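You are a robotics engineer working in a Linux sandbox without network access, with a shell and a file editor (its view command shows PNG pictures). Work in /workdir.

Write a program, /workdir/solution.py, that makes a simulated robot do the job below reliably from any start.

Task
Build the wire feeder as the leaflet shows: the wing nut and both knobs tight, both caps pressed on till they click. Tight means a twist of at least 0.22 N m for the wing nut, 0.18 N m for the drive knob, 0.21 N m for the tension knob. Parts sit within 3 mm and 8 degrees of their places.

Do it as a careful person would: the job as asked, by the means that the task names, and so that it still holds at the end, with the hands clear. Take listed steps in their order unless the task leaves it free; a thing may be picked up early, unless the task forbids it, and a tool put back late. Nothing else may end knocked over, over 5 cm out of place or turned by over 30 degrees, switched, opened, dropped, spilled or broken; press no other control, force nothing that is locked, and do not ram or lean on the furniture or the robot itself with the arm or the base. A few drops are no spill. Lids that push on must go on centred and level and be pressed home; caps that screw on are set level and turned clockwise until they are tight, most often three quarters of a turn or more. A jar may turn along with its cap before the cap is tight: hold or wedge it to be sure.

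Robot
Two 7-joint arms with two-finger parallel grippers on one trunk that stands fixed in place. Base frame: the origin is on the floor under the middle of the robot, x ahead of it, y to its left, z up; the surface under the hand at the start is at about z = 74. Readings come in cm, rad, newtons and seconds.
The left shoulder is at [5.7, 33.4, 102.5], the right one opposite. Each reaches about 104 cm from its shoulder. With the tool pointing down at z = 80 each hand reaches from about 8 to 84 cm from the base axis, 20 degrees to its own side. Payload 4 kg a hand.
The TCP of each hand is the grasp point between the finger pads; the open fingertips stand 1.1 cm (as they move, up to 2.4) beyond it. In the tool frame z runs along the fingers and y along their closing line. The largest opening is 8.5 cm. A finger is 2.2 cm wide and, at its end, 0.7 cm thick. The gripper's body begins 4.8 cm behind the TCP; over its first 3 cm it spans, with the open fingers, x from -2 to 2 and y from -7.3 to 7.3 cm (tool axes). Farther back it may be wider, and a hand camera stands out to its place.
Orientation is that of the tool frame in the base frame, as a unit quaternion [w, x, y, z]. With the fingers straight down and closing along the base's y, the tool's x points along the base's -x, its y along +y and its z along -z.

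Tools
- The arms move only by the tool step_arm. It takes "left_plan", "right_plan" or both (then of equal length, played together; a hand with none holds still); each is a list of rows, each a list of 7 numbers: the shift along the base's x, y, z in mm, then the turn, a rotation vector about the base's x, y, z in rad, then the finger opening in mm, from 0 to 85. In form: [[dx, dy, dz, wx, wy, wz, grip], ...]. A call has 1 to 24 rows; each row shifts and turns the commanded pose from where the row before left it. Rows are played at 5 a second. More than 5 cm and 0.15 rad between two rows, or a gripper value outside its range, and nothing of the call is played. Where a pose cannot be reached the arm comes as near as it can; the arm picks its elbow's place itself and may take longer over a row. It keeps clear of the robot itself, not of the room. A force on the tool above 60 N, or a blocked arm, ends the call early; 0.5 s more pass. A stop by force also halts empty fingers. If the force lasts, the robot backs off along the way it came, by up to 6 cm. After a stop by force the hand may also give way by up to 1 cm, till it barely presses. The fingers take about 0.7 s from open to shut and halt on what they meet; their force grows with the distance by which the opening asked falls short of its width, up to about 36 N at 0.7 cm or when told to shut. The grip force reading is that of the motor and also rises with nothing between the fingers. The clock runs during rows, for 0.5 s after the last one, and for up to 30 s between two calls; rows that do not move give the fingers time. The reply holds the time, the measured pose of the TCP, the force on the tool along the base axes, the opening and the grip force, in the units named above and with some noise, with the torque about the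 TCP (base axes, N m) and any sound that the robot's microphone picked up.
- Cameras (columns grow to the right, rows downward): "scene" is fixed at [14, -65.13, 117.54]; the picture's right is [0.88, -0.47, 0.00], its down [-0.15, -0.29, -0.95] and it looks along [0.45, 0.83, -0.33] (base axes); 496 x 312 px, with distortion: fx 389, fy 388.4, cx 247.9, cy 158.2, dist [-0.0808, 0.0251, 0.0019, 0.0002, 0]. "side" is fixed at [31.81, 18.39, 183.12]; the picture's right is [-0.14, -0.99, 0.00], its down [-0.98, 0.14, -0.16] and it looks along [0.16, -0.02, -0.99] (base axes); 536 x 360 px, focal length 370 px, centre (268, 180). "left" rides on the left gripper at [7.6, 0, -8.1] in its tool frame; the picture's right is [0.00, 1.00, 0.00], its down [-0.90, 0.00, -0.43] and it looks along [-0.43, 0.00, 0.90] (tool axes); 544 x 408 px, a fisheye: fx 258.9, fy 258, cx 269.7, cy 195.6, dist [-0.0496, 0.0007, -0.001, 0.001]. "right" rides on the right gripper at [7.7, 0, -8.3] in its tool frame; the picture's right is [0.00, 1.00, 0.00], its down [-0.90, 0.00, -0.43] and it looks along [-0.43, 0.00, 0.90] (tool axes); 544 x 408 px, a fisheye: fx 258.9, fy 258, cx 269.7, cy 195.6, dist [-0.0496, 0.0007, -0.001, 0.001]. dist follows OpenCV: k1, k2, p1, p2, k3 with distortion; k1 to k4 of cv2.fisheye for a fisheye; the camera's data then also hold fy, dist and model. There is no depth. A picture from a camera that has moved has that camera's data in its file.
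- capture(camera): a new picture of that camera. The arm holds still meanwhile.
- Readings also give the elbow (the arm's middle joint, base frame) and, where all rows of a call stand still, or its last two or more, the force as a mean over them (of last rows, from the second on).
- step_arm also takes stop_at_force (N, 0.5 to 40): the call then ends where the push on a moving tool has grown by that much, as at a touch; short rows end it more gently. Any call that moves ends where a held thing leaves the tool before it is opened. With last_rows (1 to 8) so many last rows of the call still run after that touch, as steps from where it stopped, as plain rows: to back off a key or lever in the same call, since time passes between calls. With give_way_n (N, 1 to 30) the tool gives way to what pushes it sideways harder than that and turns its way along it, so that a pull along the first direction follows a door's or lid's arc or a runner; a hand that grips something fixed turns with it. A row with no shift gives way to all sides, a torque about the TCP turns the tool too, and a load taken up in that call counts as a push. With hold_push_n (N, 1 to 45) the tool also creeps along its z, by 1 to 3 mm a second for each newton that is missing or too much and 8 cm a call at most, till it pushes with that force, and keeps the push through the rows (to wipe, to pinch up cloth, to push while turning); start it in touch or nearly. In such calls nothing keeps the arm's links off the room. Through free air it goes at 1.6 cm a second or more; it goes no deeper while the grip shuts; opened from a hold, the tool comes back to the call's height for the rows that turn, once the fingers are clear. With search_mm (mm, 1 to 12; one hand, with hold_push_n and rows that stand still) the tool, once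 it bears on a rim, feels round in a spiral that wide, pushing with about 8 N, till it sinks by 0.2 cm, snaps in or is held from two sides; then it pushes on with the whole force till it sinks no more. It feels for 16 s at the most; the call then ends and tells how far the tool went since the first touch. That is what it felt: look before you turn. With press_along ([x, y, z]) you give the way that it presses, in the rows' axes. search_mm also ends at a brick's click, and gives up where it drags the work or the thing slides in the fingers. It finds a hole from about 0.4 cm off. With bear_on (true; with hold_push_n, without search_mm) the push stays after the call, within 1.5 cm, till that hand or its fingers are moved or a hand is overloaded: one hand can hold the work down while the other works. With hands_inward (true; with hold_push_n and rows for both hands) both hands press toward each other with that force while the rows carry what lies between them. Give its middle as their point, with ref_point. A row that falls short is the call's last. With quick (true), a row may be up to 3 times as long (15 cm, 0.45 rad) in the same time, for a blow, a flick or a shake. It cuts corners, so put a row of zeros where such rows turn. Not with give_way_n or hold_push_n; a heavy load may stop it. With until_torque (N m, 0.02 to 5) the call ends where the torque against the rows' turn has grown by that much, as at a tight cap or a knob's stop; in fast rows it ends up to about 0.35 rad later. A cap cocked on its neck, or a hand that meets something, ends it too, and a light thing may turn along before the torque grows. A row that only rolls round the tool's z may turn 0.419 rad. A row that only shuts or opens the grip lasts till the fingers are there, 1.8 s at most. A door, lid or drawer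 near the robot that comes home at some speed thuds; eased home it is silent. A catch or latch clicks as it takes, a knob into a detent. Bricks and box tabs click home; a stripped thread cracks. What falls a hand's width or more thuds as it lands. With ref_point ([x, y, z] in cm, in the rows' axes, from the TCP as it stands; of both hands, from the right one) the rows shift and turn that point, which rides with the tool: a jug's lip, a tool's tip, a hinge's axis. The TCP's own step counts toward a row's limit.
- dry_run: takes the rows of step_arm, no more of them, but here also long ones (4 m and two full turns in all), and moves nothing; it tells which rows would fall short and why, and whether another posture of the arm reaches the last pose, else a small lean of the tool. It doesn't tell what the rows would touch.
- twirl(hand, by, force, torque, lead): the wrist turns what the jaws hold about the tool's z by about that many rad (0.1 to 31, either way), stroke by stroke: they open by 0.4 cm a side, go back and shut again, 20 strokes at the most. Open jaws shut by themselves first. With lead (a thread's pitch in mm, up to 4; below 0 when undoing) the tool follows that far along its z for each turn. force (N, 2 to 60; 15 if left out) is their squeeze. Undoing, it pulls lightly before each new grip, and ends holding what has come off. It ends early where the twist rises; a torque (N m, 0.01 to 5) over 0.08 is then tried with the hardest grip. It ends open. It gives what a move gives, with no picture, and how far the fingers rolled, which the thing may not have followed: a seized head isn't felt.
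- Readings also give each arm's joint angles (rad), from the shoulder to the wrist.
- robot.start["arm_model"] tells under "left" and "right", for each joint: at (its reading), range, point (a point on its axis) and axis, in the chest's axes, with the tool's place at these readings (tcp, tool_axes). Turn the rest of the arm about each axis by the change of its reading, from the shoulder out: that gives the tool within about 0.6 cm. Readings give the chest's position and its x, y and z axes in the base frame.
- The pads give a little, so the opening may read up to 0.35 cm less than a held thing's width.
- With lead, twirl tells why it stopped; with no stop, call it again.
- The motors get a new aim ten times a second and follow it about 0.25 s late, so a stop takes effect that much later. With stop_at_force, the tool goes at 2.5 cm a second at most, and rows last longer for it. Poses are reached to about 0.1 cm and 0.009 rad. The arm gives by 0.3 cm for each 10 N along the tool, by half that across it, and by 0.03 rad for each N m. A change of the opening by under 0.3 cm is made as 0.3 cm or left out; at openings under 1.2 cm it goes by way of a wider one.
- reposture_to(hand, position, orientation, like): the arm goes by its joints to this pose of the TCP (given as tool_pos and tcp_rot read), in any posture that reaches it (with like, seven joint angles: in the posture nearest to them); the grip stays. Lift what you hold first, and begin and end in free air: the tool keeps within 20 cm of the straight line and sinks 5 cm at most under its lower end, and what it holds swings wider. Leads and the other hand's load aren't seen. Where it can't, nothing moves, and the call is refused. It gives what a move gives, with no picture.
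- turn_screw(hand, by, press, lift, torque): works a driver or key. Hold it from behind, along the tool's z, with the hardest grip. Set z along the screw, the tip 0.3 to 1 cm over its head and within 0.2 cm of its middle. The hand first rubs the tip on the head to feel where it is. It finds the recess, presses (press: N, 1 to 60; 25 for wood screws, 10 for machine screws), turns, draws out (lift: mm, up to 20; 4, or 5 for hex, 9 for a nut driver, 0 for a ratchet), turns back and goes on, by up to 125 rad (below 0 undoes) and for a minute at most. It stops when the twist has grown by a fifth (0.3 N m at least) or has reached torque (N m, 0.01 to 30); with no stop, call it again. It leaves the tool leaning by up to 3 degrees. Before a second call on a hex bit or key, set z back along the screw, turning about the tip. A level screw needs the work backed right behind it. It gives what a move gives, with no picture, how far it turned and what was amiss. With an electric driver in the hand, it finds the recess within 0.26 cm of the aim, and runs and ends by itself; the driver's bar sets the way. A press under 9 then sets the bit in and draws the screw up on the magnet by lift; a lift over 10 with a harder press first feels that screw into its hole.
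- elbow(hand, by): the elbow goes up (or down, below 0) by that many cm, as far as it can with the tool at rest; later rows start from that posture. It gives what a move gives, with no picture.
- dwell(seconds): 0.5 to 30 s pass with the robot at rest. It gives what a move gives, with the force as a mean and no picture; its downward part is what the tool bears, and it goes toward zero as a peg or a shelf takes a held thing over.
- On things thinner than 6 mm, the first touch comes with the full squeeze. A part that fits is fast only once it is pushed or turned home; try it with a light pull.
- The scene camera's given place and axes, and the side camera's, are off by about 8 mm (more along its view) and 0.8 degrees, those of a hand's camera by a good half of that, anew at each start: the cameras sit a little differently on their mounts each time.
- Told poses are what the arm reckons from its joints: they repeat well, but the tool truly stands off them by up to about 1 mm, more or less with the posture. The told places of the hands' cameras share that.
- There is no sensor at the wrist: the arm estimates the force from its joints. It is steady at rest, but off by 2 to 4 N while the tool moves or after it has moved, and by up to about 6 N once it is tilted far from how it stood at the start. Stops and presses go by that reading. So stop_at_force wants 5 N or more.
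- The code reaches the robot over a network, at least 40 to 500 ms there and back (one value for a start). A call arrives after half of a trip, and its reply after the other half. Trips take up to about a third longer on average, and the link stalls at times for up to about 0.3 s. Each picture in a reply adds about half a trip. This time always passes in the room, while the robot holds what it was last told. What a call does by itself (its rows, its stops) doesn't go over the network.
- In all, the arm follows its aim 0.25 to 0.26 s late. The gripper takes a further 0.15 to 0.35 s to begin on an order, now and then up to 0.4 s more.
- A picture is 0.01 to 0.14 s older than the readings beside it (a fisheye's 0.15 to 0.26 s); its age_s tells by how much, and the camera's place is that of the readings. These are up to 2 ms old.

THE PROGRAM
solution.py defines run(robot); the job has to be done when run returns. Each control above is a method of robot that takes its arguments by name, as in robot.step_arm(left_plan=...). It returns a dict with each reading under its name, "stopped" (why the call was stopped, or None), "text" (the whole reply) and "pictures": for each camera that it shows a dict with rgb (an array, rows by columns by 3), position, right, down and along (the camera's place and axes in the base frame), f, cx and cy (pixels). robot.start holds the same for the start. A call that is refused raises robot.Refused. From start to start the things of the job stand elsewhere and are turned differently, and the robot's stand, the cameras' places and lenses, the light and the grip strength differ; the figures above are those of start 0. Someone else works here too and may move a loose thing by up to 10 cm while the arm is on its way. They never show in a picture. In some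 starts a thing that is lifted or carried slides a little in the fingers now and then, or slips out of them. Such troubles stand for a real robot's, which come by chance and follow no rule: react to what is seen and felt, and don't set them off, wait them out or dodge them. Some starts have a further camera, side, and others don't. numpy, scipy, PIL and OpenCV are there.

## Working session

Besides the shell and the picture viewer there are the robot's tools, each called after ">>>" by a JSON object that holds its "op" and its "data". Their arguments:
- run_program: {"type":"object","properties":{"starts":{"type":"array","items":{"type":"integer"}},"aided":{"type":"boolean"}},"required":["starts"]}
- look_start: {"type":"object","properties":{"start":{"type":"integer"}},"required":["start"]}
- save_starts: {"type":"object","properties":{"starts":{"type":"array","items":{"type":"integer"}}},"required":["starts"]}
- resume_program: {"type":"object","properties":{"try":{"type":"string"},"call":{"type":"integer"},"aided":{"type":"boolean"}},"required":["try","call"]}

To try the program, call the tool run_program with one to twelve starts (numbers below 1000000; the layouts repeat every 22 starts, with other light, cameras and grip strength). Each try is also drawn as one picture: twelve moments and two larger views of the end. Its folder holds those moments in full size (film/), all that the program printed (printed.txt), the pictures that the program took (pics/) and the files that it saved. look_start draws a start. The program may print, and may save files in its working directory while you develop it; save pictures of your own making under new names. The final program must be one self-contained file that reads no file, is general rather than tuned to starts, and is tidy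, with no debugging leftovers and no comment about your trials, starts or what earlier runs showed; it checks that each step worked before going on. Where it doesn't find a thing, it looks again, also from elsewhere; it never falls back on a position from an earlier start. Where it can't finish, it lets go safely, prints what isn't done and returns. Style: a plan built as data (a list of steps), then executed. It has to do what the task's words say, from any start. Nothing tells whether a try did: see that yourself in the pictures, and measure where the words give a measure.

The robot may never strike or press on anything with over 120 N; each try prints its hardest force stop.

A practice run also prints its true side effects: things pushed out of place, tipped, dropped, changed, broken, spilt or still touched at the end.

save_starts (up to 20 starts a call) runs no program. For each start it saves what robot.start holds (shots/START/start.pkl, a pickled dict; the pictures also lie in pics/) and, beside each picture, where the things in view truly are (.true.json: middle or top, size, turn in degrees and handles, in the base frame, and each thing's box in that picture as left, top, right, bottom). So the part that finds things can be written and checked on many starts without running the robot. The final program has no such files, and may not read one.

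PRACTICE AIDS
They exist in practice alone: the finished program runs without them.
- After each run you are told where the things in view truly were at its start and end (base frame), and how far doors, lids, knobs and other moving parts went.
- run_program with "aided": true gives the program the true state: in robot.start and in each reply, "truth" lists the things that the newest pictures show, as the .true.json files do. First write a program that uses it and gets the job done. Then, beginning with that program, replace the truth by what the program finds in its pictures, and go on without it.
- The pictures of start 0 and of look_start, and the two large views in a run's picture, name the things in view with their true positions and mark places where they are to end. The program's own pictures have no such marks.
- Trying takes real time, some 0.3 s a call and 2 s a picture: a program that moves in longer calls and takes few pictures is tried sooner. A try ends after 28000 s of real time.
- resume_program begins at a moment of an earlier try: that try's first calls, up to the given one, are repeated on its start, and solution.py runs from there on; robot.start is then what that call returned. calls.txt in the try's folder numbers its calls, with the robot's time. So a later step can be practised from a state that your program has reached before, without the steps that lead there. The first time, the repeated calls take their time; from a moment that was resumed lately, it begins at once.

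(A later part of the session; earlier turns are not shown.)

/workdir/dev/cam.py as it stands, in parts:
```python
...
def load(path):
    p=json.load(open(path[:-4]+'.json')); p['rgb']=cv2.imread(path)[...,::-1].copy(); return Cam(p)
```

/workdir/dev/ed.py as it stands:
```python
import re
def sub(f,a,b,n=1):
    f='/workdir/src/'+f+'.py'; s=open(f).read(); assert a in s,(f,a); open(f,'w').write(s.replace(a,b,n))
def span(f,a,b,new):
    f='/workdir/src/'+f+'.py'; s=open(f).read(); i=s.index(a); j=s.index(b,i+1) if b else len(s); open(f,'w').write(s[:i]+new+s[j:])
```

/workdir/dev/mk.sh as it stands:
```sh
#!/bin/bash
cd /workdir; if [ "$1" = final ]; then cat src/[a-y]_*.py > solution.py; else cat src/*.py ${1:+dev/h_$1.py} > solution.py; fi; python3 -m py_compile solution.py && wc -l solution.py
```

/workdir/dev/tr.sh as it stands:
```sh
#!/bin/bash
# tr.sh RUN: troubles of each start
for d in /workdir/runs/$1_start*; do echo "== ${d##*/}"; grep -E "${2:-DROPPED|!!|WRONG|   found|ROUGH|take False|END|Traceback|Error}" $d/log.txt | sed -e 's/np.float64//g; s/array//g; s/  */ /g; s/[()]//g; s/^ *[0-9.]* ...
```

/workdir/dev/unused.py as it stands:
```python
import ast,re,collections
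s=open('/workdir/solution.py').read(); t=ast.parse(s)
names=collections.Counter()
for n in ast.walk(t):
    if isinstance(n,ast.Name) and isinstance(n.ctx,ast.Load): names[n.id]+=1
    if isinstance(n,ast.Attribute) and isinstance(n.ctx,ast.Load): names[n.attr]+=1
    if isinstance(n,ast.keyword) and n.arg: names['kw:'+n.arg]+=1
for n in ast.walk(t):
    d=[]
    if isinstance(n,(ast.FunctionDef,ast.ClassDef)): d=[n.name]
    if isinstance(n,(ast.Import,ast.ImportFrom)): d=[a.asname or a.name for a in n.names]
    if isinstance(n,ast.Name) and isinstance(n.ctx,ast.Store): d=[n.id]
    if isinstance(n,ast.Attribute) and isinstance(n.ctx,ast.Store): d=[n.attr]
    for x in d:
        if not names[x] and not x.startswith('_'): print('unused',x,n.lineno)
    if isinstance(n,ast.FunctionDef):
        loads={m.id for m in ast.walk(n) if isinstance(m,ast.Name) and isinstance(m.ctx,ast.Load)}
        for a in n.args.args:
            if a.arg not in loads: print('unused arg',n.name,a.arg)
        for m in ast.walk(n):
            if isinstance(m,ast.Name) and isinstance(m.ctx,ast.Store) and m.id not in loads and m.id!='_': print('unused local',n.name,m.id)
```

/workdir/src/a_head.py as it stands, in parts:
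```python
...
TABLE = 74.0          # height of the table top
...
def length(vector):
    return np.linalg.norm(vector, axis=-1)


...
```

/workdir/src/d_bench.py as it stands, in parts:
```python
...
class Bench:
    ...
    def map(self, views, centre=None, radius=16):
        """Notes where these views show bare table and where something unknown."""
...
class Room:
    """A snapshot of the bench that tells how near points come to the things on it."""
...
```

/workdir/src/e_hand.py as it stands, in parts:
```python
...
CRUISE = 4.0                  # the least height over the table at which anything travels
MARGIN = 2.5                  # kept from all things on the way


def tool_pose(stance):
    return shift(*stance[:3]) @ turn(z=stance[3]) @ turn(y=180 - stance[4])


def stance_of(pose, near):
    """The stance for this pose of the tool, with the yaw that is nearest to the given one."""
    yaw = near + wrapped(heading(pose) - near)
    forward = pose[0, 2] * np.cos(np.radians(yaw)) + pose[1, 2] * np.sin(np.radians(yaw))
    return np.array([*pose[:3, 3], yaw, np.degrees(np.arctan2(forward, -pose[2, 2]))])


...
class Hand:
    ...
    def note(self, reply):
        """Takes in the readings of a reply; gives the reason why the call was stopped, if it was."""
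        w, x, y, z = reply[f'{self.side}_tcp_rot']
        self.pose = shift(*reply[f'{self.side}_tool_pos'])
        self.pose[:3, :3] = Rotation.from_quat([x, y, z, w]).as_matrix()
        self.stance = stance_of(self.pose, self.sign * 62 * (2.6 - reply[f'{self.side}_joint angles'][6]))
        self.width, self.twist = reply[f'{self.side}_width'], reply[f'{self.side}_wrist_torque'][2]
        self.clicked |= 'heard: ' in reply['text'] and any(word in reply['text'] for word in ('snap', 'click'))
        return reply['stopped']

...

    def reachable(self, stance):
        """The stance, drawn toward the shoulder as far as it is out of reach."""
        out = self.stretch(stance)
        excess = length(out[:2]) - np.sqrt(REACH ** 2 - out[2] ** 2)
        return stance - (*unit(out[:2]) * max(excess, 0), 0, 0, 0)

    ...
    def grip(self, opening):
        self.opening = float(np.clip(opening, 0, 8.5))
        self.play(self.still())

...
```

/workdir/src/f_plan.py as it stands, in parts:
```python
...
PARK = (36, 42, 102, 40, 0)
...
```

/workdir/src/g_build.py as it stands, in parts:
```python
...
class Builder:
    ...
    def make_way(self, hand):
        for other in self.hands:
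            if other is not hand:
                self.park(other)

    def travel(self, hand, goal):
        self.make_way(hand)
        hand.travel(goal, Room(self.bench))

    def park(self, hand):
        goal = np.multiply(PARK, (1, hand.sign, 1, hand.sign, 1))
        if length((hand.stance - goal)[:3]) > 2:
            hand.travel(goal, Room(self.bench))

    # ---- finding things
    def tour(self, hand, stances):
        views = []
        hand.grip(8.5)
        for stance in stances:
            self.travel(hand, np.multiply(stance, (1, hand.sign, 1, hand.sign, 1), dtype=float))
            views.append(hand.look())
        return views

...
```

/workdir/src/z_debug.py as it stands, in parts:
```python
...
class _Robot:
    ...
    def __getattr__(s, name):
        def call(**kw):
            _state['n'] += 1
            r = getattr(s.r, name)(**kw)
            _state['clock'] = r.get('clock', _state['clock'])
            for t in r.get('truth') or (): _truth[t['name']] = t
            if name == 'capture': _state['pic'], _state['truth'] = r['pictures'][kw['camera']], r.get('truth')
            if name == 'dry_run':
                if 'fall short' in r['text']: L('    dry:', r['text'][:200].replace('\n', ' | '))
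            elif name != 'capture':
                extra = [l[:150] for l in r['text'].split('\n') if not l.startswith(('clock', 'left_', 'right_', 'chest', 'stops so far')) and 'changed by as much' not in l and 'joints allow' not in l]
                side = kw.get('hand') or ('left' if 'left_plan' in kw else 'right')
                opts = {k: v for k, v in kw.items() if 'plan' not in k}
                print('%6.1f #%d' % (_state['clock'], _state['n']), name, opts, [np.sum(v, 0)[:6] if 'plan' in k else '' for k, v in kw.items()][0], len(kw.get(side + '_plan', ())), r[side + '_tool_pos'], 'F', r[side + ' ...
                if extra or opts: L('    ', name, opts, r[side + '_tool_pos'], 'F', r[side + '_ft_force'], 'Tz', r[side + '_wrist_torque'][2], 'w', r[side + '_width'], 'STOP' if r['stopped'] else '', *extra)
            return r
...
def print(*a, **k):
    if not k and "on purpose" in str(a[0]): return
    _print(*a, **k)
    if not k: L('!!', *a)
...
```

>>> {"op": "save_starts", "data": {"starts": [484,485,486,487,488,489,490,491,492,493,494,495,496,497,498,499,500,501,502,503]}}

```text
shots/484: start.pkl, pics/000_scene.true.json, pics/000_right.true.json, pics/000_left.true.json, pics/000_side.true.json
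shots/485: start.pkl, pics/000_scene.true.json, pics/000_right.true.json, pics/000_left.true.json, pics/000_side.true.json
shots/486: start.pkl, pics/000_scene.true.json, pics/000_right.true.json, pics/000_left.true.json, pics/000_side.true.json
shots/487: start.pkl, pics/000_scene.true.json, pics/000_right.true.json, pics/000_left.true.json, pics/000_side.true.json
shots/488: start.pkl, pics/000_scene.true.json, pics/000_right.true.json, pics/000_left.true.json, pics/000_side.true.json
shots/489: start.pkl, pics/000_scene.true.json, pics/000_right.true.json, pics/000_left.true.json, pics/000_side.true.json
shots/490: start.pkl, pics/000_scene.true.json, pics/000_right.true.json, pics/000_left.true.json, pics/000_side.true.json
shots/491: start.pkl, pics/000_scene.true.json, pics/000_right.true.json, pics/000_left.true.json, pics/000_side.true.json
shots/492: start.pkl, pics/000_scene.true.json, pics/000_right.true.json, pics/000_left.true.json, pics/000_side.true.json
shots/493: start.pkl, pics/000_scene.true.json, pics/000_right.true.json, pics/000_left.true.json, pics/000_side.true.json
shots/494: start.pkl, pics/000_scene.true.json, pics/000_right.true.json, pics/000_left.true.json, pics/000_side.true.json
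shots/495: start.pkl, pics/000_scene.true.json, pics/000_right.true.json, pics/000_left.true.json, pics/000_side.true.json
shots/496: start.pkl, pics/000_scene.true.json, pics/000_right.true.json, pics/000_left.true.json, pics/000_side.true.json
shots/497: start.pkl, pics/000_scene.true.json, pics/000_right.true.json, pics/000_left.true.json, pics/000_side.true.json
shots/498: start.pkl, pics/000_scene.true.json, pics/000_right.true.json, pics/000_left.true.json, pics/000_side.true.json
shots/499: start.pkl, pics/000_scene.true.json, pics/000_right.true.json, pics/000_left.true.json, pics/000_side.true.json
shots/500: start.pkl, pics/000_scene.true.json, pics/000_right.true.json, pics/000_left.true.json, pics/000_side.true.json
shots/501: start.pkl, pics/000_scene.true.json, pics/000_right.true.json, pics/000_left.true.json, pics/000_side.true.json
shots/502: start.pkl, pics/000_scene.true.json, pics/000_right.true.json, pics/000_left.true.json, pics/000_side.true.json
shots/503: start.pkl, pics/000_scene.true.json, pics/000_right.true.json, pics/000_left.true.json, pics/000_side.true.json
```

>>> {"op": "save_starts", "data": {"starts": [506,507,508,509,510,511,512,513,514,515,516,517,518,519,520,521,522,523,524,525]}}

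```text
shots/506: start.pkl, pics/000_scene.true.json, pics/000_right.true.json, pics/000_left.true.json, pics/000_side.true.json
shots/507: start.pkl, pics/000_scene.true.json, pics/000_right.true.json, pics/000_left.true.json, pics/000_side.true.json
shots/508: start.pkl, pics/000_scene.true.json, pics/000_right.true.json, pics/000_left.true.json, pics/000_side.true.json
shots/509: start.pkl, pics/000_scene.true.json, pics/000_right.true.json, pics/000_left.true.json, pics/000_side.true.json
shots/510: start.pkl, pics/000_scene.true.json, pics/000_right.true.json, pics/000_left.true.json, pics/000_side.true.json
shots/511: start.pkl, pics/000_scene.true.json, pics/000_right.true.json, pics/000_left.true.json, pics/000_side.true.json
shots/512: start.pkl, pics/000_scene.true.json, pics/000_right.true.json, pics/000_left.true.json, pics/000_side.true.json
shots/513: start.pkl, pics/000_scene.true.json, pics/000_right.true.json, pics/000_left.true.json, pics/000_side.true.json
shots/514: start.pkl, pics/000_scene.true.json, pics/000_right.true.json, pics/000_left.true.json, pics/000_side.true.json
shots/515: start.pkl, pics/000_scene.true.json, pics/000_right.true.json, pics/000_left.true.json, pics/000_side.true.json
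shots/516: start.pkl, pics/000_scene.true.json, pics/000_right.true.json, pics/000_left.true.json, pics/000_side.true.json
shots/517: start.pkl, pics/000_scene.true.json, pics/000_right.true.json, pics/000_left.true.json, pics/000_side.true.json
shots/518: start.pkl, pics/000_scene.true.json, pics/000_right.true.json, pics/000_left.true.json, pics/000_side.true.json
shots/519: start.pkl, pics/000_scene.true.json, pics/000_right.true.json, pics/000_left.true.json, pics/000_side.true.json
shots/520: start.pkl, pics/000_scene.true.json, pics/000_right.true.json, pics/000_left.true.json, pics/000_side.true.json
shots/521: start.pkl, pics/000_scene.true.json, pics/000_right.true.json, pics/000_left.true.json, pics/000_side.true.json
shots/522: start.pkl, pics/000_scene.true.json, pics/000_right.true.json, pics/000_left.true.json, pics/000_side.true.json
shots/523: start.pkl, pics/000_scene.true.json, pics/000_right.true.json, pics/000_left.true.json, pics/000_side.true.json
shots/524: start.pkl, pics/000_scene.true.json, pics/000_right.true.json, pics/000_left.true.json, pics/000_side.true.json
shots/525: start.pkl, pics/000_scene.true.json, pics/000_right.true.json, pics/000_left.true.json, pics/000_side.true.json
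```

```bash
cd /workdir; python3 - <<'EOF'
import pickle,glob,numpy as np
np.set_printoptions(precision=2,suppress=True,linewidth=200)
J={'left':[],'right':[]}; P={'left':[],'right':[]}; n=[]
for f in sorted(glob.glob('shots/*/start.pkl'),key=lambda f:int(f.split('/')[1])):
    s=pickle.load(open(f,'rb')); n.append(int(f.split('/')[1]))
    for side in J:
        j=s[side+'_joint angles']; J[side].append(j); P[side].append(s[side+'_tool_pos']+s[side+'_tcp_rot']+s[side+'_elbow'])
        if j[1]<0 or abs(j[0])>1 or j[2]>0 or j[5]<0 or j[6]<2: print(n[-1],n[-1]%22,side,s[side+'_tool_pos'],j,s[side+'_elbow'])
for side in J: print(side,np.min(J[side],0),np.median(J[side],0),np.max(J[side],0)); print(np.min(P[side],0),np.max(P[side],0))
print(len(n))
EOF
```

```text
4 4 left [50.38, 37.34, 105.93] [0.499, 0.412, 0.913, 1.436, -0.323, 1.45, -2.73] [21.6, 25.39, 140.79]
228 8 left [47.07, 27.15, 103.38] [2.396, -0.822, 1.436, 1.607, 0.815, 1.642, 2.197] [29.0, 52.79, 131.6]
440 0 left [51.88, 37.05, 105.36] [0.518, 0.473, 0.983, 1.401, -0.391, 1.471, -2.691] [23.51, 24.01, 139.7]
441 1 left [50.6, 34.4, 100.09] [0.714, 0.574, 1.222, 1.58, -0.548, 1.377, -2.578] [24.29, 18.41, 137.49]
444 4 left [56.21, 50.02, 100.26] [0.08, 0.628, 0.764, 1.257, -0.424, 1.414, -2.494] [31.0, 31.7, 136.3]
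448 8 right [43.71, -61.87, 103.3] [-0.361, 0.424, 0.459, 1.393, -0.188, 1.365, -2.318] [22.18, -39.8, 140.7]
451 11 right [50.38, -34.93, 103.09] [0.688, 0.511, 1.175, 1.52, -0.475, 1.424, -2.63] [22.91, -20.3, 138.9]
466 4 left [51.5, 35.74, 101.82] [0.513, 0.463, 0.89, 1.504, -0.363, 1.347, -2.735] [23.11, 24.2, 139.92]
473 11 right [55.4, -33.81, 99.68] [0.511, 0.583, 0.908, 1.415, -0.459, 1.363, -2.731] [27.02, -22.2, 137.29]
484 0 left [49.91, 39.0, 105.22] [0.257, 0.347, 0.571, 1.457, -0.187, 1.391, -2.822] [20.31, 29.91, 141.9]
488 4 left [50.06, 42.39, 103.14] [0.497, 0.522, 1.152, 1.494, -0.478, 1.435, -2.471] [25.3, 23.61, 138.69]
508 2 left [55.19, 38.4, 101.5] [0.316, 0.522, 0.717, 1.368, -0.342, 1.375, -2.74] [26.5, 26.99, 138.7]
510 4 left [44.19, 31.74, 108.07] [1.044, 0.391, 1.456, 1.588, -0.387, 1.506, -2.712] [15.31, 19.19, 141.2]
510 4 right [47.89, -55.48, 105.59] [-0.058, 0.447, 0.707, 1.339, -0.286, 1.457, -2.395] [24.49, -34.72, 140.2]
514 8 left [48.69, 32.98, 102.32] [0.798, 0.501, 1.243, 1.593, -0.48, 1.395, -2.648] [21.2, 18.81, 139.11]
left [-0.85 -0.82 -1.67  0.92 -0.55  1.22 -2.82] [-0.09  0.41 -0.64  1.44  0.24  1.41  2.53] [2.4  0.76 1.46 1.65 0.81 1.69 2.86]
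[ 40.1    6.76  99.58  -0.    -0.     1.    -0.    12.39  18.41 131.6 ] [ 56.21  50.02 110.6    0.     0.     1.     0.    31.    53.12 143.9 ]
right [-0.86  0.22 -1.52  1.18 -0.47  1.29 -2.73] [-0.24  0.53 -0.84  1.42  0.36  1.45  2.48] [0.69 0.68 1.18 1.62 0.69 1.61 2.67]
[ 39.78 -61.87  99.59  -0.    -0.     1.    -0.    13.6  -51.79 135.5 ] [ 55.4   -6.27 110.44   0.     0.     1.     0.    29.9  -20.3  143.7 ]
101
```

```bash
cd /workdir; cat > dev/h_x.py <<'EOF'

def _run(robot):
    b = Builder(robot)
    def show(w, r): print(w, r['clock'], r['left_tool_pos'], r['left_joint angles'], r['left_elbow'], '|', r['right_tool_pos'], r['right_joint angles'], r['right_elbow'], r['stopped'])
    show('start', robot.start)
    for h in b.hands:
        P = tool_pose(np.multiply(PARK, (1, h.sign, 1, h.sign, 1), dtype=float))
        x, y, z, w = Rotation.from_matrix(P[:3, :3]).as_quat()
        try:
            r = robot.reposture_to(hand=h.side, position=[*map(float, P[:3, 3])], orientation=[float(w), float(x), float(y), float(z)], like=[-0.5, 0.3, -0.5, 1.8, 0.1, 1.1, 2.0])
            show(h.side, r); print([l for l in r['text'].split('\n') if not l.startswith(('left_', 'right_', 'chest'))])
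            h.note(r); h.aim = h.pose; print(h.stance)
        except robot.Refused as e: print('refused', e)
    for h in b.hands:
        b.travel(h, np.array([47, 12 * h.sign, 98, 0, 0.]))
        b.travel(h, np.array([57, 4 * h.sign, 96, 270 * h.sign, 0.]))
        show('far', robot.dwell(seconds=0.5))
        b.park(h)
        show('parked', robot.dwell(seconds=0.5))
EOF
dev/mk.sh x
```

```text
1974 solution.py
```

>>> {"op": "run_program", "data": {"starts": [228,510], "aided": true}}

```text
start 228: the program ran to its end; ended at 64 s after 18 calls; force stops 0; side effects: none; picture: runs/044_start228/film.png
truly, at the start (base frame, cm): brake disc middle [68.5, 27.2, 74.5], turned -26.0 degrees; small wire spool middle [44.7, 27.1, 76.9], turned -58.0 degrees; spool washer middle [69.2, 35.1, 74.5], turned -103.0 degrees; brake spring middle [54.4, 30.0, 75.0], turned -22.0 degrees; inlet guide middle [50.4, -18.8, 75.3], turned -95.0 degrees; outlet guide middle [67.3, -30.9, 75.3], turned -103.0 degrees; shaft spacer middle [69.5, 12.3, 74.5], turned -15.0 degrees; drive roll middle [55.4, -29.0, 74.6], turned 111.0 degrees; pressure arm middle [71.6, -4.0, 75.5], turned 60.0 degrees; pressure roller middle [66.5, -15.5, 74.6], turned -146.0 degrees; wing nut middle [67.5, 18.6, 74.8], turned -78.0 degrees; drive knob middle [46.7, -13.5, 75.4], turned -77.0 degrees; roller cap middle [46.0, -20.5, 74.7], turned -127.0 degrees; pivot cap middle [80.5, -25.4, 74.8], turned -147.0 degrees; tension knob middle [78.7, -16.5, 75.5], turned 4.0 degrees; magnet middle [47.5, 47.0, 75.7], turned -90.0 degrees
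truly, at the end (base frame, cm): brake disc middle [68.5, 27.2, 74.5], turned -26.0 degrees; small wire spool middle [44.7, 27.1, 76.9], turned -58.0 degrees; spool washer middle [69.2, 35.1, 74.5], turned -103.0 degrees; brake spring middle [54.4, 30.0, 75.0], turned -22.0 degrees; inlet guide middle [50.4, -18.8, 75.3], turned -95.0 degrees; outlet guide middle [67.3, -30.9, 75.3], turned -103.0 degrees; shaft spacer middle [69.5, 12.3, 74.5], turned -15.0 degrees; drive roll middle [55.4, -29.0, 74.6], turned 111.0 degrees; pressure arm middle [71.6, -4.0, 75.5], turned 60.0 degrees; pressure roller middle [66.5, -15.5, 74.6], turned -146.0 degrees; wing nut middle [67.5, 18.6, 74.8], turned -78.0 degrees; drive knob middle [46.7, -13.5, 75.4], turned -77.0 degrees; roller cap middle [46.0, -20.5, 74.7], turned -127.0 degrees; pivot cap middle [80.5, -25.4, 74.8], turned -147.0 degrees; tension knob middle [78.7, -16.5, 75.5], turned 4.0 degrees; magnet middle [47.5, 47.0, 75.7], turned -90.0 degrees
start 0.0 [47.07, 27.15, 103.38] [2.396, -0.822, 1.436, 1.607, 0.815, 1.642, 2.197] [29.0, 52.79, 131.6] | [44.04, -13.04, 105.14] [0.04, 0.361, -0.634, 1.473, 0.215, 1.377, 2.457] [20.5, -33.1, 142.0] None
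left 9.7 [36.0, 42.02, 102.04] [-1.112, 0.105, -0.888, 1.88, 0.093, 1.194, 2.635] [6.99, 36.8, 144.39] | [44.05, -13.04, 105.14] [0.04, 0.361, -0.634, 1.473, 0.216, 1.377, 2.457] [20.5, -33.1, 142.0] None
['clock: 9.7']
[ 36.    42.02 102.04  39.99   0.29]
right 13.4 [36.0, 42.01, 102.05] [-1.112, 0.105, -0.888, 1.88, 0.093, 1.194, 2.635] [6.99, 36.8, 144.39] | [36.03, -41.97, 101.97] [-1.093, 0.106, -0.867, 1.878, 0.087, 1.196, 2.637] [7.08, -36.92, 144.4] None
['clock: 13.4']
[ 36.03 -41.97 101.97 -40.24   0.11]
far 28.3 [56.9, 3.98, 95.92] [0.634, 0.733, 0.251, 1.072, -0.171, 1.36, -1.979] [29.13, 16.7, 133.7] | [36.04, -41.96, 101.98] [-1.093, 0.106, -0.867, 1.878, 0.087, 1.196, 2.637] [7.21, -36.9, 144.4] None
parked 37.7 [36.01, 41.93, 101.85] [-0.543, 0.063, -0.265, 1.892, 0.017, 1.192, 2.712] [7.82, 34.69, 144.5] | [36.04, -41.96, 101.98] [-1.091, 0.106, -0.866, 1.878, 0.087, 1.196, 2.637] [7.21, -36.9, 144.4] None
far 53.7 [36.01, 41.92, 101.86] [-0.543, 0.061, -0.264, 1.892, 0.017, 1.192, 2.712] [7.82, 34.69, 144.5] | [57.23, -3.95, 96.0] [0.618, 0.738, 0.225, 1.054, -0.155, 1.368, -1.988] [29.5, -17.02, 133.49] None
parked 64.2 [36.01, 41.92, 101.86] [-0.543, 0.061, -0.264, 1.892, 0.017, 1.192, 2.712] [7.82, 34.69, 144.5] | [36.17, -41.82, 101.94] [-0.546, 0.066, -0.278, 1.885, 0.024, 1.197, 2.704] [7.91, -34.8, 144.49] None

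start 510: the program ran to its end; ended at 85 s after 19 calls; force stops 0; side effects: none; picture: runs/044_start510/film.png
truly, at the start (base frame, cm): brake disc middle [83.9, 44.4, 74.5], turned 148.0 degrees; small wire spool middle [58.4, 40.2, 76.9], turned -67.0 degrees; spool washer middle [71.2, 35.9, 74.5], turned 108.0 degrees; brake spring middle [78.4, 22.7, 75.0], turned 40.0 degrees; inlet guide middle [39.9, -17.4, 75.3], turned -17.0 degrees; outlet guide middle [75.4, -15.0, 75.3], turned -19.0 degrees; shaft spacer middle [69.5, 22.5, 74.5], turned -31.0 degrees; drive roll middle [64.0, -9.0, 74.6], turned -30.0 degrees; pressure arm middle [69.7, 8.8, 75.5], turned -93.0 degrees; pressure roller middle [63.9, -20.3, 74.6], turned -171.0 degrees; wing nut middle [72.8, -0.6, 74.8], turned -85.0 degrees; drive knob middle [63.1, -3.5, 75.4], turned 117.0 degrees; roller cap middle [68.8, 29.6, 74.7], turned 92.0 degrees; pivot cap middle [46.4, -3.9, 74.8], turned -132.0 degrees; tension knob middle [44.2, 5.0, 75.5], turned 109.0 degrees; long tube middle [59.5, -40.5, 75.2], turned 0.0 degrees
truly, at the end (base frame, cm): brake disc middle [83.9, 44.4, 74.5], turned 148.0 degrees; small wire spool middle [58.4, 40.2, 76.9], turned -67.0 degrees; spool washer middle [71.2, 35.9, 74.5], turned 108.0 degrees; brake spring middle [78.4, 22.7, 75.0], turned 40.0 degrees; inlet guide middle [39.9, -17.4, 75.3], turned -17.0 degrees; outlet guide middle [75.4, -15.0, 75.3], turned -19.0 degrees; shaft spacer middle [69.5, 22.5, 74.5], turned -31.0 degrees; drive roll middle [64.0, -9.0, 74.6], turned -30.0 degrees; pressure arm middle [69.7, 8.8, 75.5], turned -93.0 degrees; pressure roller middle [63.9, -20.3, 74.6], turned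 -171.0 degrees; wing nut middle [72.8, -0.6, 74.8], turned -85.0 degrees; drive knob middle [63.1, -3.5, 75.4], turned 117.0 degrees; roller cap middle [68.8, 29.6, 74.7], turned 92.0 degrees; pivot cap middle [46.4, -3.9, 74.8], turned -132.0 degrees; tension knob middle [44.2, 5.0, 75.5], turned 109.0 degrees; magnet middle [47.5, 57.0, 75.7], turned -90.0 degrees
start 0.0 [44.19, 31.74, 108.07] [1.044, 0.391, 1.456, 1.588, -0.387, 1.506, -2.712] [15.31, 19.19, 141.2] | [47.89, -55.48, 105.59] [-0.058, 0.447, 0.707, 1.339, -0.286, 1.457, -2.395] [24.49, -34.72, 140.2] None
left 16.2 [36.05, 41.99, 101.99] [-1.121, 0.115, -0.901, 1.874, 0.096, 1.199, 2.627] [7.21, 37.3, 144.3] | [47.87, -55.49, 105.58] [-0.058, 0.447, 0.707, 1.339, -0.286, 1.457, -2.395] [24.51, -34.8, 140.19] None
['clock: 16.2']
[ 36.05  41.99 101.99  40.24  -0.11]
right 31.5 [36.04, 42.0, 101.99] [-1.121, 0.115, -0.901, 1.874, 0.096, 1.199, 2.627] [7.21, 37.3, 144.3] | [35.93, -41.95, 101.96] [-1.122, 0.112, -0.904, 1.876, 0.098, 1.199, 2.628] [7.1, -37.09, 144.3] None
['clock: 31.5']
[ 35.93 -41.95 101.96 -40.13  -0.03]
far 46.7 [56.92, 3.92, 96.01] [0.621, 0.724, 0.225, 1.08, -0.155, 1.346, -1.984] [29.11, 17.21, 133.9] | [35.93, -41.95, 101.96] [-1.122, 0.112, -0.904, 1.876, 0.098, 1.199, 2.628] [7.1, -37.09, 144.3] None
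parked 57.5 [36.12, 41.81, 101.94] [-0.529, 0.059, -0.257, 1.892, 0.021, 1.19, 2.704] [7.82, 34.71, 144.5] | [35.93, -41.95, 101.96] [-1.122, 0.112, -0.904, 1.876, 0.098, 1.199, 2.628] [7.1, -37.09, 144.3] None
far 74.1 [36.1, 41.81, 101.95] [-0.529, 0.059, -0.257, 1.892, 0.021, 1.19, 2.704] [7.7, 34.7, 144.5] | [57.21, -3.91, 95.95] [0.62, 0.738, 0.232, 1.058, -0.161, 1.365, -1.984] [29.5, -16.9, 133.51] None
parked 84.9 [36.1, 41.81, 101.95] [-0.529, 0.059, -0.257, 1.892, 0.021, 1.19, 2.704] [7.7, 34.71, 144.49] | [36.19, -41.84, 101.89] [-0.539, 0.063, -0.262, 1.89, 0.016, 1.19, 2.717] [7.81, -34.69, 144.48] None
```

```bash
cd /workdir; cat > /tmp/e.py <<'EOF'
exec(open('dev/ed.py').read())
sub('e_hand', """MARGIN = 2.5                  # kept from all things on the way
""", """MARGIN = 2.5                  # kept from all things on the way
POSTURE = (-0.5, 0.1, -0.3, 1.9, 0.0, 1.2, 2.7)     # the usual joint angles of a parked arm, in rad
""")
sub('e_hand', """        self.stance = stance_of(self.pose, self.sign * 62 * (2.6 - reply[f'{self.side}_joint angles'][6]))
""", """        self.joints = reply[f'{self.side}_joint angles']
        self.stance = stance_of(self.pose, self.sign * 62 * (2.6 - self.joints[6]))
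""")
sub('e_hand', """    def reachable(self, stance):
""", """    def contorted(self):
        \"\"\"Whether the shoulder or the wrist is in its mirrored posture, in which it soon runs into a joint's end.\"\"\"
        return abs(self.joints[0]) > 1.8 or self.joints[5] < 0

    def reposture(self, stance):
        \"\"\"Goes to the stance by the joints, into the usual posture; the tool swings wide on the way.\"\"\"
        x, y, z, w = Rotation.from_matrix(tool_pose(stance)[:3, :3]).as_quat().tolist()
        self.note(self.robot.reposture_to(hand=self.side, position=stance[:3].tolist(), orientation=[w, x, y, z],
                                          like=list(POSTURE)))
        self.aim = self.pose

    def reachable(self, stance):
""")
sub('g_build', """        if length((hand.stance - goal)[:3]) > 2:
            hand.travel(goal, Room(self.bench))
""", """        if length((hand.stance - goal)[:3]) > 2 and (hand.stance[2] < TABLE + 25 or not hand.contorted()):
            hand.travel(goal, Room(self.bench))
        if hand.contorted():
            hand.reposture(goal)
""")
sub('g_build', """        hand.grip(8.5)
        for stance in stances:""", """        hand.grip(8.5)
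        if hand.contorted():
            self.make_way(hand)
            self.park(hand)
        for stance in stances:""")
sub('z_debug', "r[side + '_grip_force'], *extra, file=_all)", "r[side + '_grip_force'], 'J', r[side + '_joint angles'], *extra, file=_all)")
EOF
python3 /tmp/e.py; dev/mk.sh final; awk 'length>120' src/[a-g]*.py; python3 dev/unused.py; dev/mk.sh; dev/tr.sh 038 | grep -v "did not get to"
```

```text
1859 solution.py
1973 solution.py
== 038_start220
#844 END cpu 50
== 038_start221
#989 END cpu 52
== 038_start222
#1104 END cpu 51
== 038_start223
#84 !! the fingers did not find the spool
#115 found spool 1 False [45.98, 15.82, 76.9], 0 TRUE [46.0, 15.8, 76.9] yaw -33.0 tilt 0
#473 !! the drive knob has shifted in the fingers
#514 found drive knob 1 False [43.91, -12.02, 75.4], 0 TRUE [44.0, -12.0, 75.4] yaw -98.0 tilt 0
#968 END cpu 83
== 038_start224
#114 take False w 3.19
#139 take False w 5.04
#142 WING NUT plan 1.0s left stage ROUGH wing nut cost 4.7 [72.32 -0.64 76.54 155.41 -10.] [73.99 0.85 76.55 105. -10.] 
#888 END cpu 53
== 038_start225
#883 END cpu 47
== 038_start226
#161 !! the wing nut slipped out of the fingers
#193 found wing nut 2 False [54.13, 20.22, 75.], 0 TRUE [54.1, 20.4, 75.0] yaw 131.0 tilt 0
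#196 WING NUT plan 0.9s left stage ROUGH wing nut cost 9.0 [53.8 20.92 76.73 114.95 -20.] [57.2 23.75 76.74 105. -20.] 
#452 !! the fingers did not find the outlet guide
#487 found outlet guide 1 False [60.32, -18.74, 75.3], 0 TRUE [60.3, -18.8, 75.3] yaw 106.0 tilt 0
#684 !! the pressure arm slipped out of the fingers
#716 found pressure arm 1 False [73.98, 4.06, 75.5], 0 TRUE [73.9, 4.2, 75.5] yaw -52.0 tilt 0
#855 !! the tension knob does not show on its pin
#890 found tension knob 1 False [85.71, -31.56, 75.6], 90 TRUE [85.8, -31.7, 75.5] yaw -152.0 tilt 90
#1044 END cpu 161
== 038_start227
#801 END cpu 46
== 038_start228
#211 !! Not done: brake disc, spool, spool washer, brake spring, wing nut, inlet guide, outlet guide, shaft spacer, drive roll, drive knob, pressure arm, pressure roller,
#227 END cpu 6
== 038_start229
#865 END cpu 44
== 038_start230
#65 !! the fingers did not find the brake disc
#184 take False w 5.03
#848 END cpu 69
== 038_start231
#948 END cpu 47
```

```bash
cd /workdir; awk '/TENSION KNOB/{f=1} f' runs/038_start226/log.txt | head -24 | cut -c1-250; grep -E "#8(3[5-9]|4[0-9]|5[0-6]) " runs/038_start226/all.txt | cut -c1-260
```

```text
1618.0 #830 TENSION KNOB plan 0.4s right final  cost 1.0 [  70.34  -27.97   77.76 -135.      0.  ] [  61.88   -7.44   84.29 -134.85    0.  ] 
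1623.8 #832   locate 0s True 0.81 [ 70.41 -27.94  75.5 ] 0 -0 TRUE [70.4, -28.1, 75.5] yaw -44.0 tilt 0
1628.8 #834      step_arm {'stop_at_force': 9} [70.37, -27.96, 77.72] F [-0.2, -0.5, 1.3] Tz 0.3 w 4.6 
1631.4 #837   held 0.78 (array([0.08, 0.07, 0.  ]), array([ 70.52, -27.94,  75.5 ]), np.float64(0.0)) TRUE [70.4, -28.1, 75.5] yaw -44.0 tilt 0
1631.4 #837   take True w 3.19
1638.3 #841   held 0.76 (array([ 0.04, -0.1 , -0.  ]), array([61.88, -7.41, 83.42]), np.float64(0.0)) TRUE [61.8, -7.6, 83.4] yaw -44.0 tilt 0
1639.9 #842   aim plate [-0.    0.06  0.    0.14] [  61.8    -7.51   84.26 -134.53   -0.11] at [-0.07 -0.03  1.07  0.18  0.11] part [61.83 -7.4  83.09]
1641.6 #843      step_arm {'stop_at_force': 7} [61.78, -7.48, 84.98] F [0.3, 0.9, 1.5] Tz -0.05 w 3.19 STOP
1643.2 #844      step_arm {'stop_at_force': 7} [61.78, -7.57, 84.95] F [-0.1, -0.1, 3.0] Tz 0.04 w 3.19 STOP
1661.0 #845      step_arm {'hold_push_n': 8, 'search_mm': 4} [61.72, -7.41, 84.22] F [-1.5, -13.3, 9.3] Tz 0.25 w 3.19  the right tool went since the first touch: [-0.02, 0.01, -0.06]
1662.0 #846      step_arm {'stop_at_force': 7} [61.72, -7.4, 84.22] F [-2.7, -13.8, 11.8] Tz 0.18 w 3.19 
1662.0 #846   inserted [-0.08  0.11 -0.04 -0.29  0.24]
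1670.2 #851   turnings [('left', 0, np.int64(30), np.int64(250)), ('right', 0, np.int64(-250), np.int64(-30))]
1684.6 #855 on_pin RAISED Trouble('the tension knob does not show on its pin')
1684.6 #855 tighten RAISED Trouble('the tension knob does not show on its pin')
1684.6 #855 !! the tension knob does not show on its pin
1761.3 #890    sight 12 views 2s missing [] 
1761.3 #890 survey 4.0s [56.79  3.98 78.77] -90.7237998119702 missing []
1761.3 #890    found tension knob 1 False (array([ 85.71, -31.56,  75.6 ]), 90) TRUE [85.8, -31.7, 75.5] yaw -152.0 tilt 90
1761.3 #891 TENSION KNOB plan 0.5s right stage  cost 5.5 [  85.58  -31.33   77.32 -240.78  -40.  ] [  73.07  -29.52   77.33 -255.    -40.  ] [  71.99  -25.46   77.27 -255.    -57.  ]
1775.8 #895   locate 0s True 0.61 [ 85.81 -31.52  75.6 ] 90 119 TRUE [85.8, -31.7, 75.5] yaw -152.0 tilt 90
1783.3 #898      step_arm {'stop_at_force': 9} [85.76, -31.24, 77.47] F [1.1, 2.0, -1.2] Tz -0.13 w 4.64 
1788.6 #902   take True w 3.08
1800.6 #906      step_arm {'stop_at_force': 6} [73.14, -29.63, 77.37] F [0.4, 0.7, 1.3] Tz 0.09 w 3.08 STOP
1629.8 #835 step_arm {} [ 0.  0.  0. -0.  0.  0.] 1 [70.37, -27.97, 77.76] F [-0.2, -0.6, 1.4] T [-0.1, -0.5, 0.29] w 4.6 0.1
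1631.4 #836 step_arm {} [0. 0. 0. 0. 0. 0.] 1 [70.38, -28.01, 77.74] F [0.4, 0.5, 0.9] T [-0.11, -0.25, 0.21] w 3.19 42.5
1633.1 #838 step_arm {} [-0.15 -0.6  39.8   0.   -0.    0.  ] 2 [70.33, -28.02, 81.78] F [-0.5, -0.2, 0.0] T [0.09, -0.5, 0.17] w 3.19 42.8
1637.3 #839 step_arm {} [-86.18 204.96  58.61   0.     0.     0.  ] 17 [61.69, -7.59, 87.55] F [-0.1, -1.4, -1.0] T [0.04, -0.41, 0.16] w 3.19 42.5
1638.3 #840 step_arm {} [  0.17   0.22 -19.81  -0.    -0.     0.  ] 1 [61.79, -7.58, 85.66] F [-0.4, 1.6, 0.7] T [-0.41, -0.53, 0.21] w 3.19 42.6
1639.9 #842 step_arm {} [ 0.45  0.24 -3.14  0.    0.    0.  ] 1 [61.73, -7.54, 85.33] F [-2.4, 0.7, 0.8] T [-0.23, -0.61, 0.39] w 3.19 43.1
1641.6 #843 step_arm {'stop_at_force': 7} [  0.22   0.08 -13.05   0.    -0.    -0.  ] 5 [61.78, -7.48, 84.98] F [0.3, 0.9, 1.5] T [-0.27, -0.24, -0.05] w 3.19 42.6
1643.2 #844 step_arm {'stop_at_force': 7} [ 0.25 -0.32 -9.66 -0.    0.   -0.  ] 4 [61.78, -7.57, 84.95] F [-0.1, -0.1, 3.0] T [-0.15, -0.16, 0.04] w 3.19 42.7
1661.0 #845 step_arm {'hold_push_n': 8, 'search_mm': 4} [0. 0. 0. 0. 0. 0.] 2 [61.72, -7.41, 84.22] F [-1.5, -13.3, 9.3] T [-0.17, -0.34, 0.25] w 3.19 43.1 the right tool went since the first touch: [-0.02, 0.01, -0.06]
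1662.0 #846 step_arm {'stop_at_force': 7} [ 0.    0.   -2.06  0.    0.01  0.02] 1 [61.72, -7.4, 84.22] F [-2.7, -13.8, 11.8] T [-0.18, -0.27, 0.18] w 3.19 42.6
1663.9 #847 step_arm {} [0. 0. 0. 0. 0. 0.] 1 [61.73, -7.41, 84.22] F [-0.4, 0.7, 0.3] T [-0.22, -0.36, 0.2] w 3.96 0.1
1666.0 #848 step_arm {} [ 0.1   0.   52.06 -0.    0.   -0.  ] 6 [61.39, -6.26, 88.75] F [0.2, 0.2, -0.7] T [-0.25, -0.33, 0.04] w 3.96 0.0
1667.4 #849 step_arm {} [0. 0. 0. 0. 0. 0.] 3 [61.38, -6.24, 88.71] F [0.0, 0.5, -0.4] T [-0.29, -0.37, 0.03] w 3.96 0.0
1668.9 #850 step_arm {} [0. 0. 0. 0. 0. 0.] 3 [61.38, -6.24, 88.72] F [0.0, 0.5, -0.4] T [-0.3, -0.36, 0.04] w 3.96 0.0
1670.2 #851 step_arm {} [  3.5  -11.7    5.    -0.01   0.    -0.01] 2 [61.7, -7.38, 89.21] F [-0.8, 2.2, 0.5] T [-0.37, -0.32, 0.03] w 3.96 0.1
1676.3 #852 step_arm {} [-257.09 -346.11  127.87    0.     -0.      1.65] 24 [36.01, -42.04, 101.96] F [0.8, 1.6, -0.9] T [-0.36, 0.01, 0.06] w 3.96 0.1
1682.0 #853 step_arm {} [ 164.8  -390.4  -100.96   -0.     -0.      2.78] 24 [52.6, 2.91, 91.7] F [-1.1, 0.4, 0.8] T [0.07, -0.09, 0.15] w 4.4 0.0
1684.6 #854 step_arm {} [  94.21 -103.4   -33.56    0.     -0.      0.36] 8 [61.98, -7.44, 88.5] F [-2.3, -0.8, -0.5] T [0.13, -0.26, -0.04] w 4.4 0.0
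1686.2 #856 step_arm {} [ 0.59 -0.23 34.75  0.   -0.   -0.  ] 1 [62.05, -7.34, 92.06] F [-2.0, -0.9, 0.2] T [0.17, -0.28, 0.11] w 4.4 0.0
```

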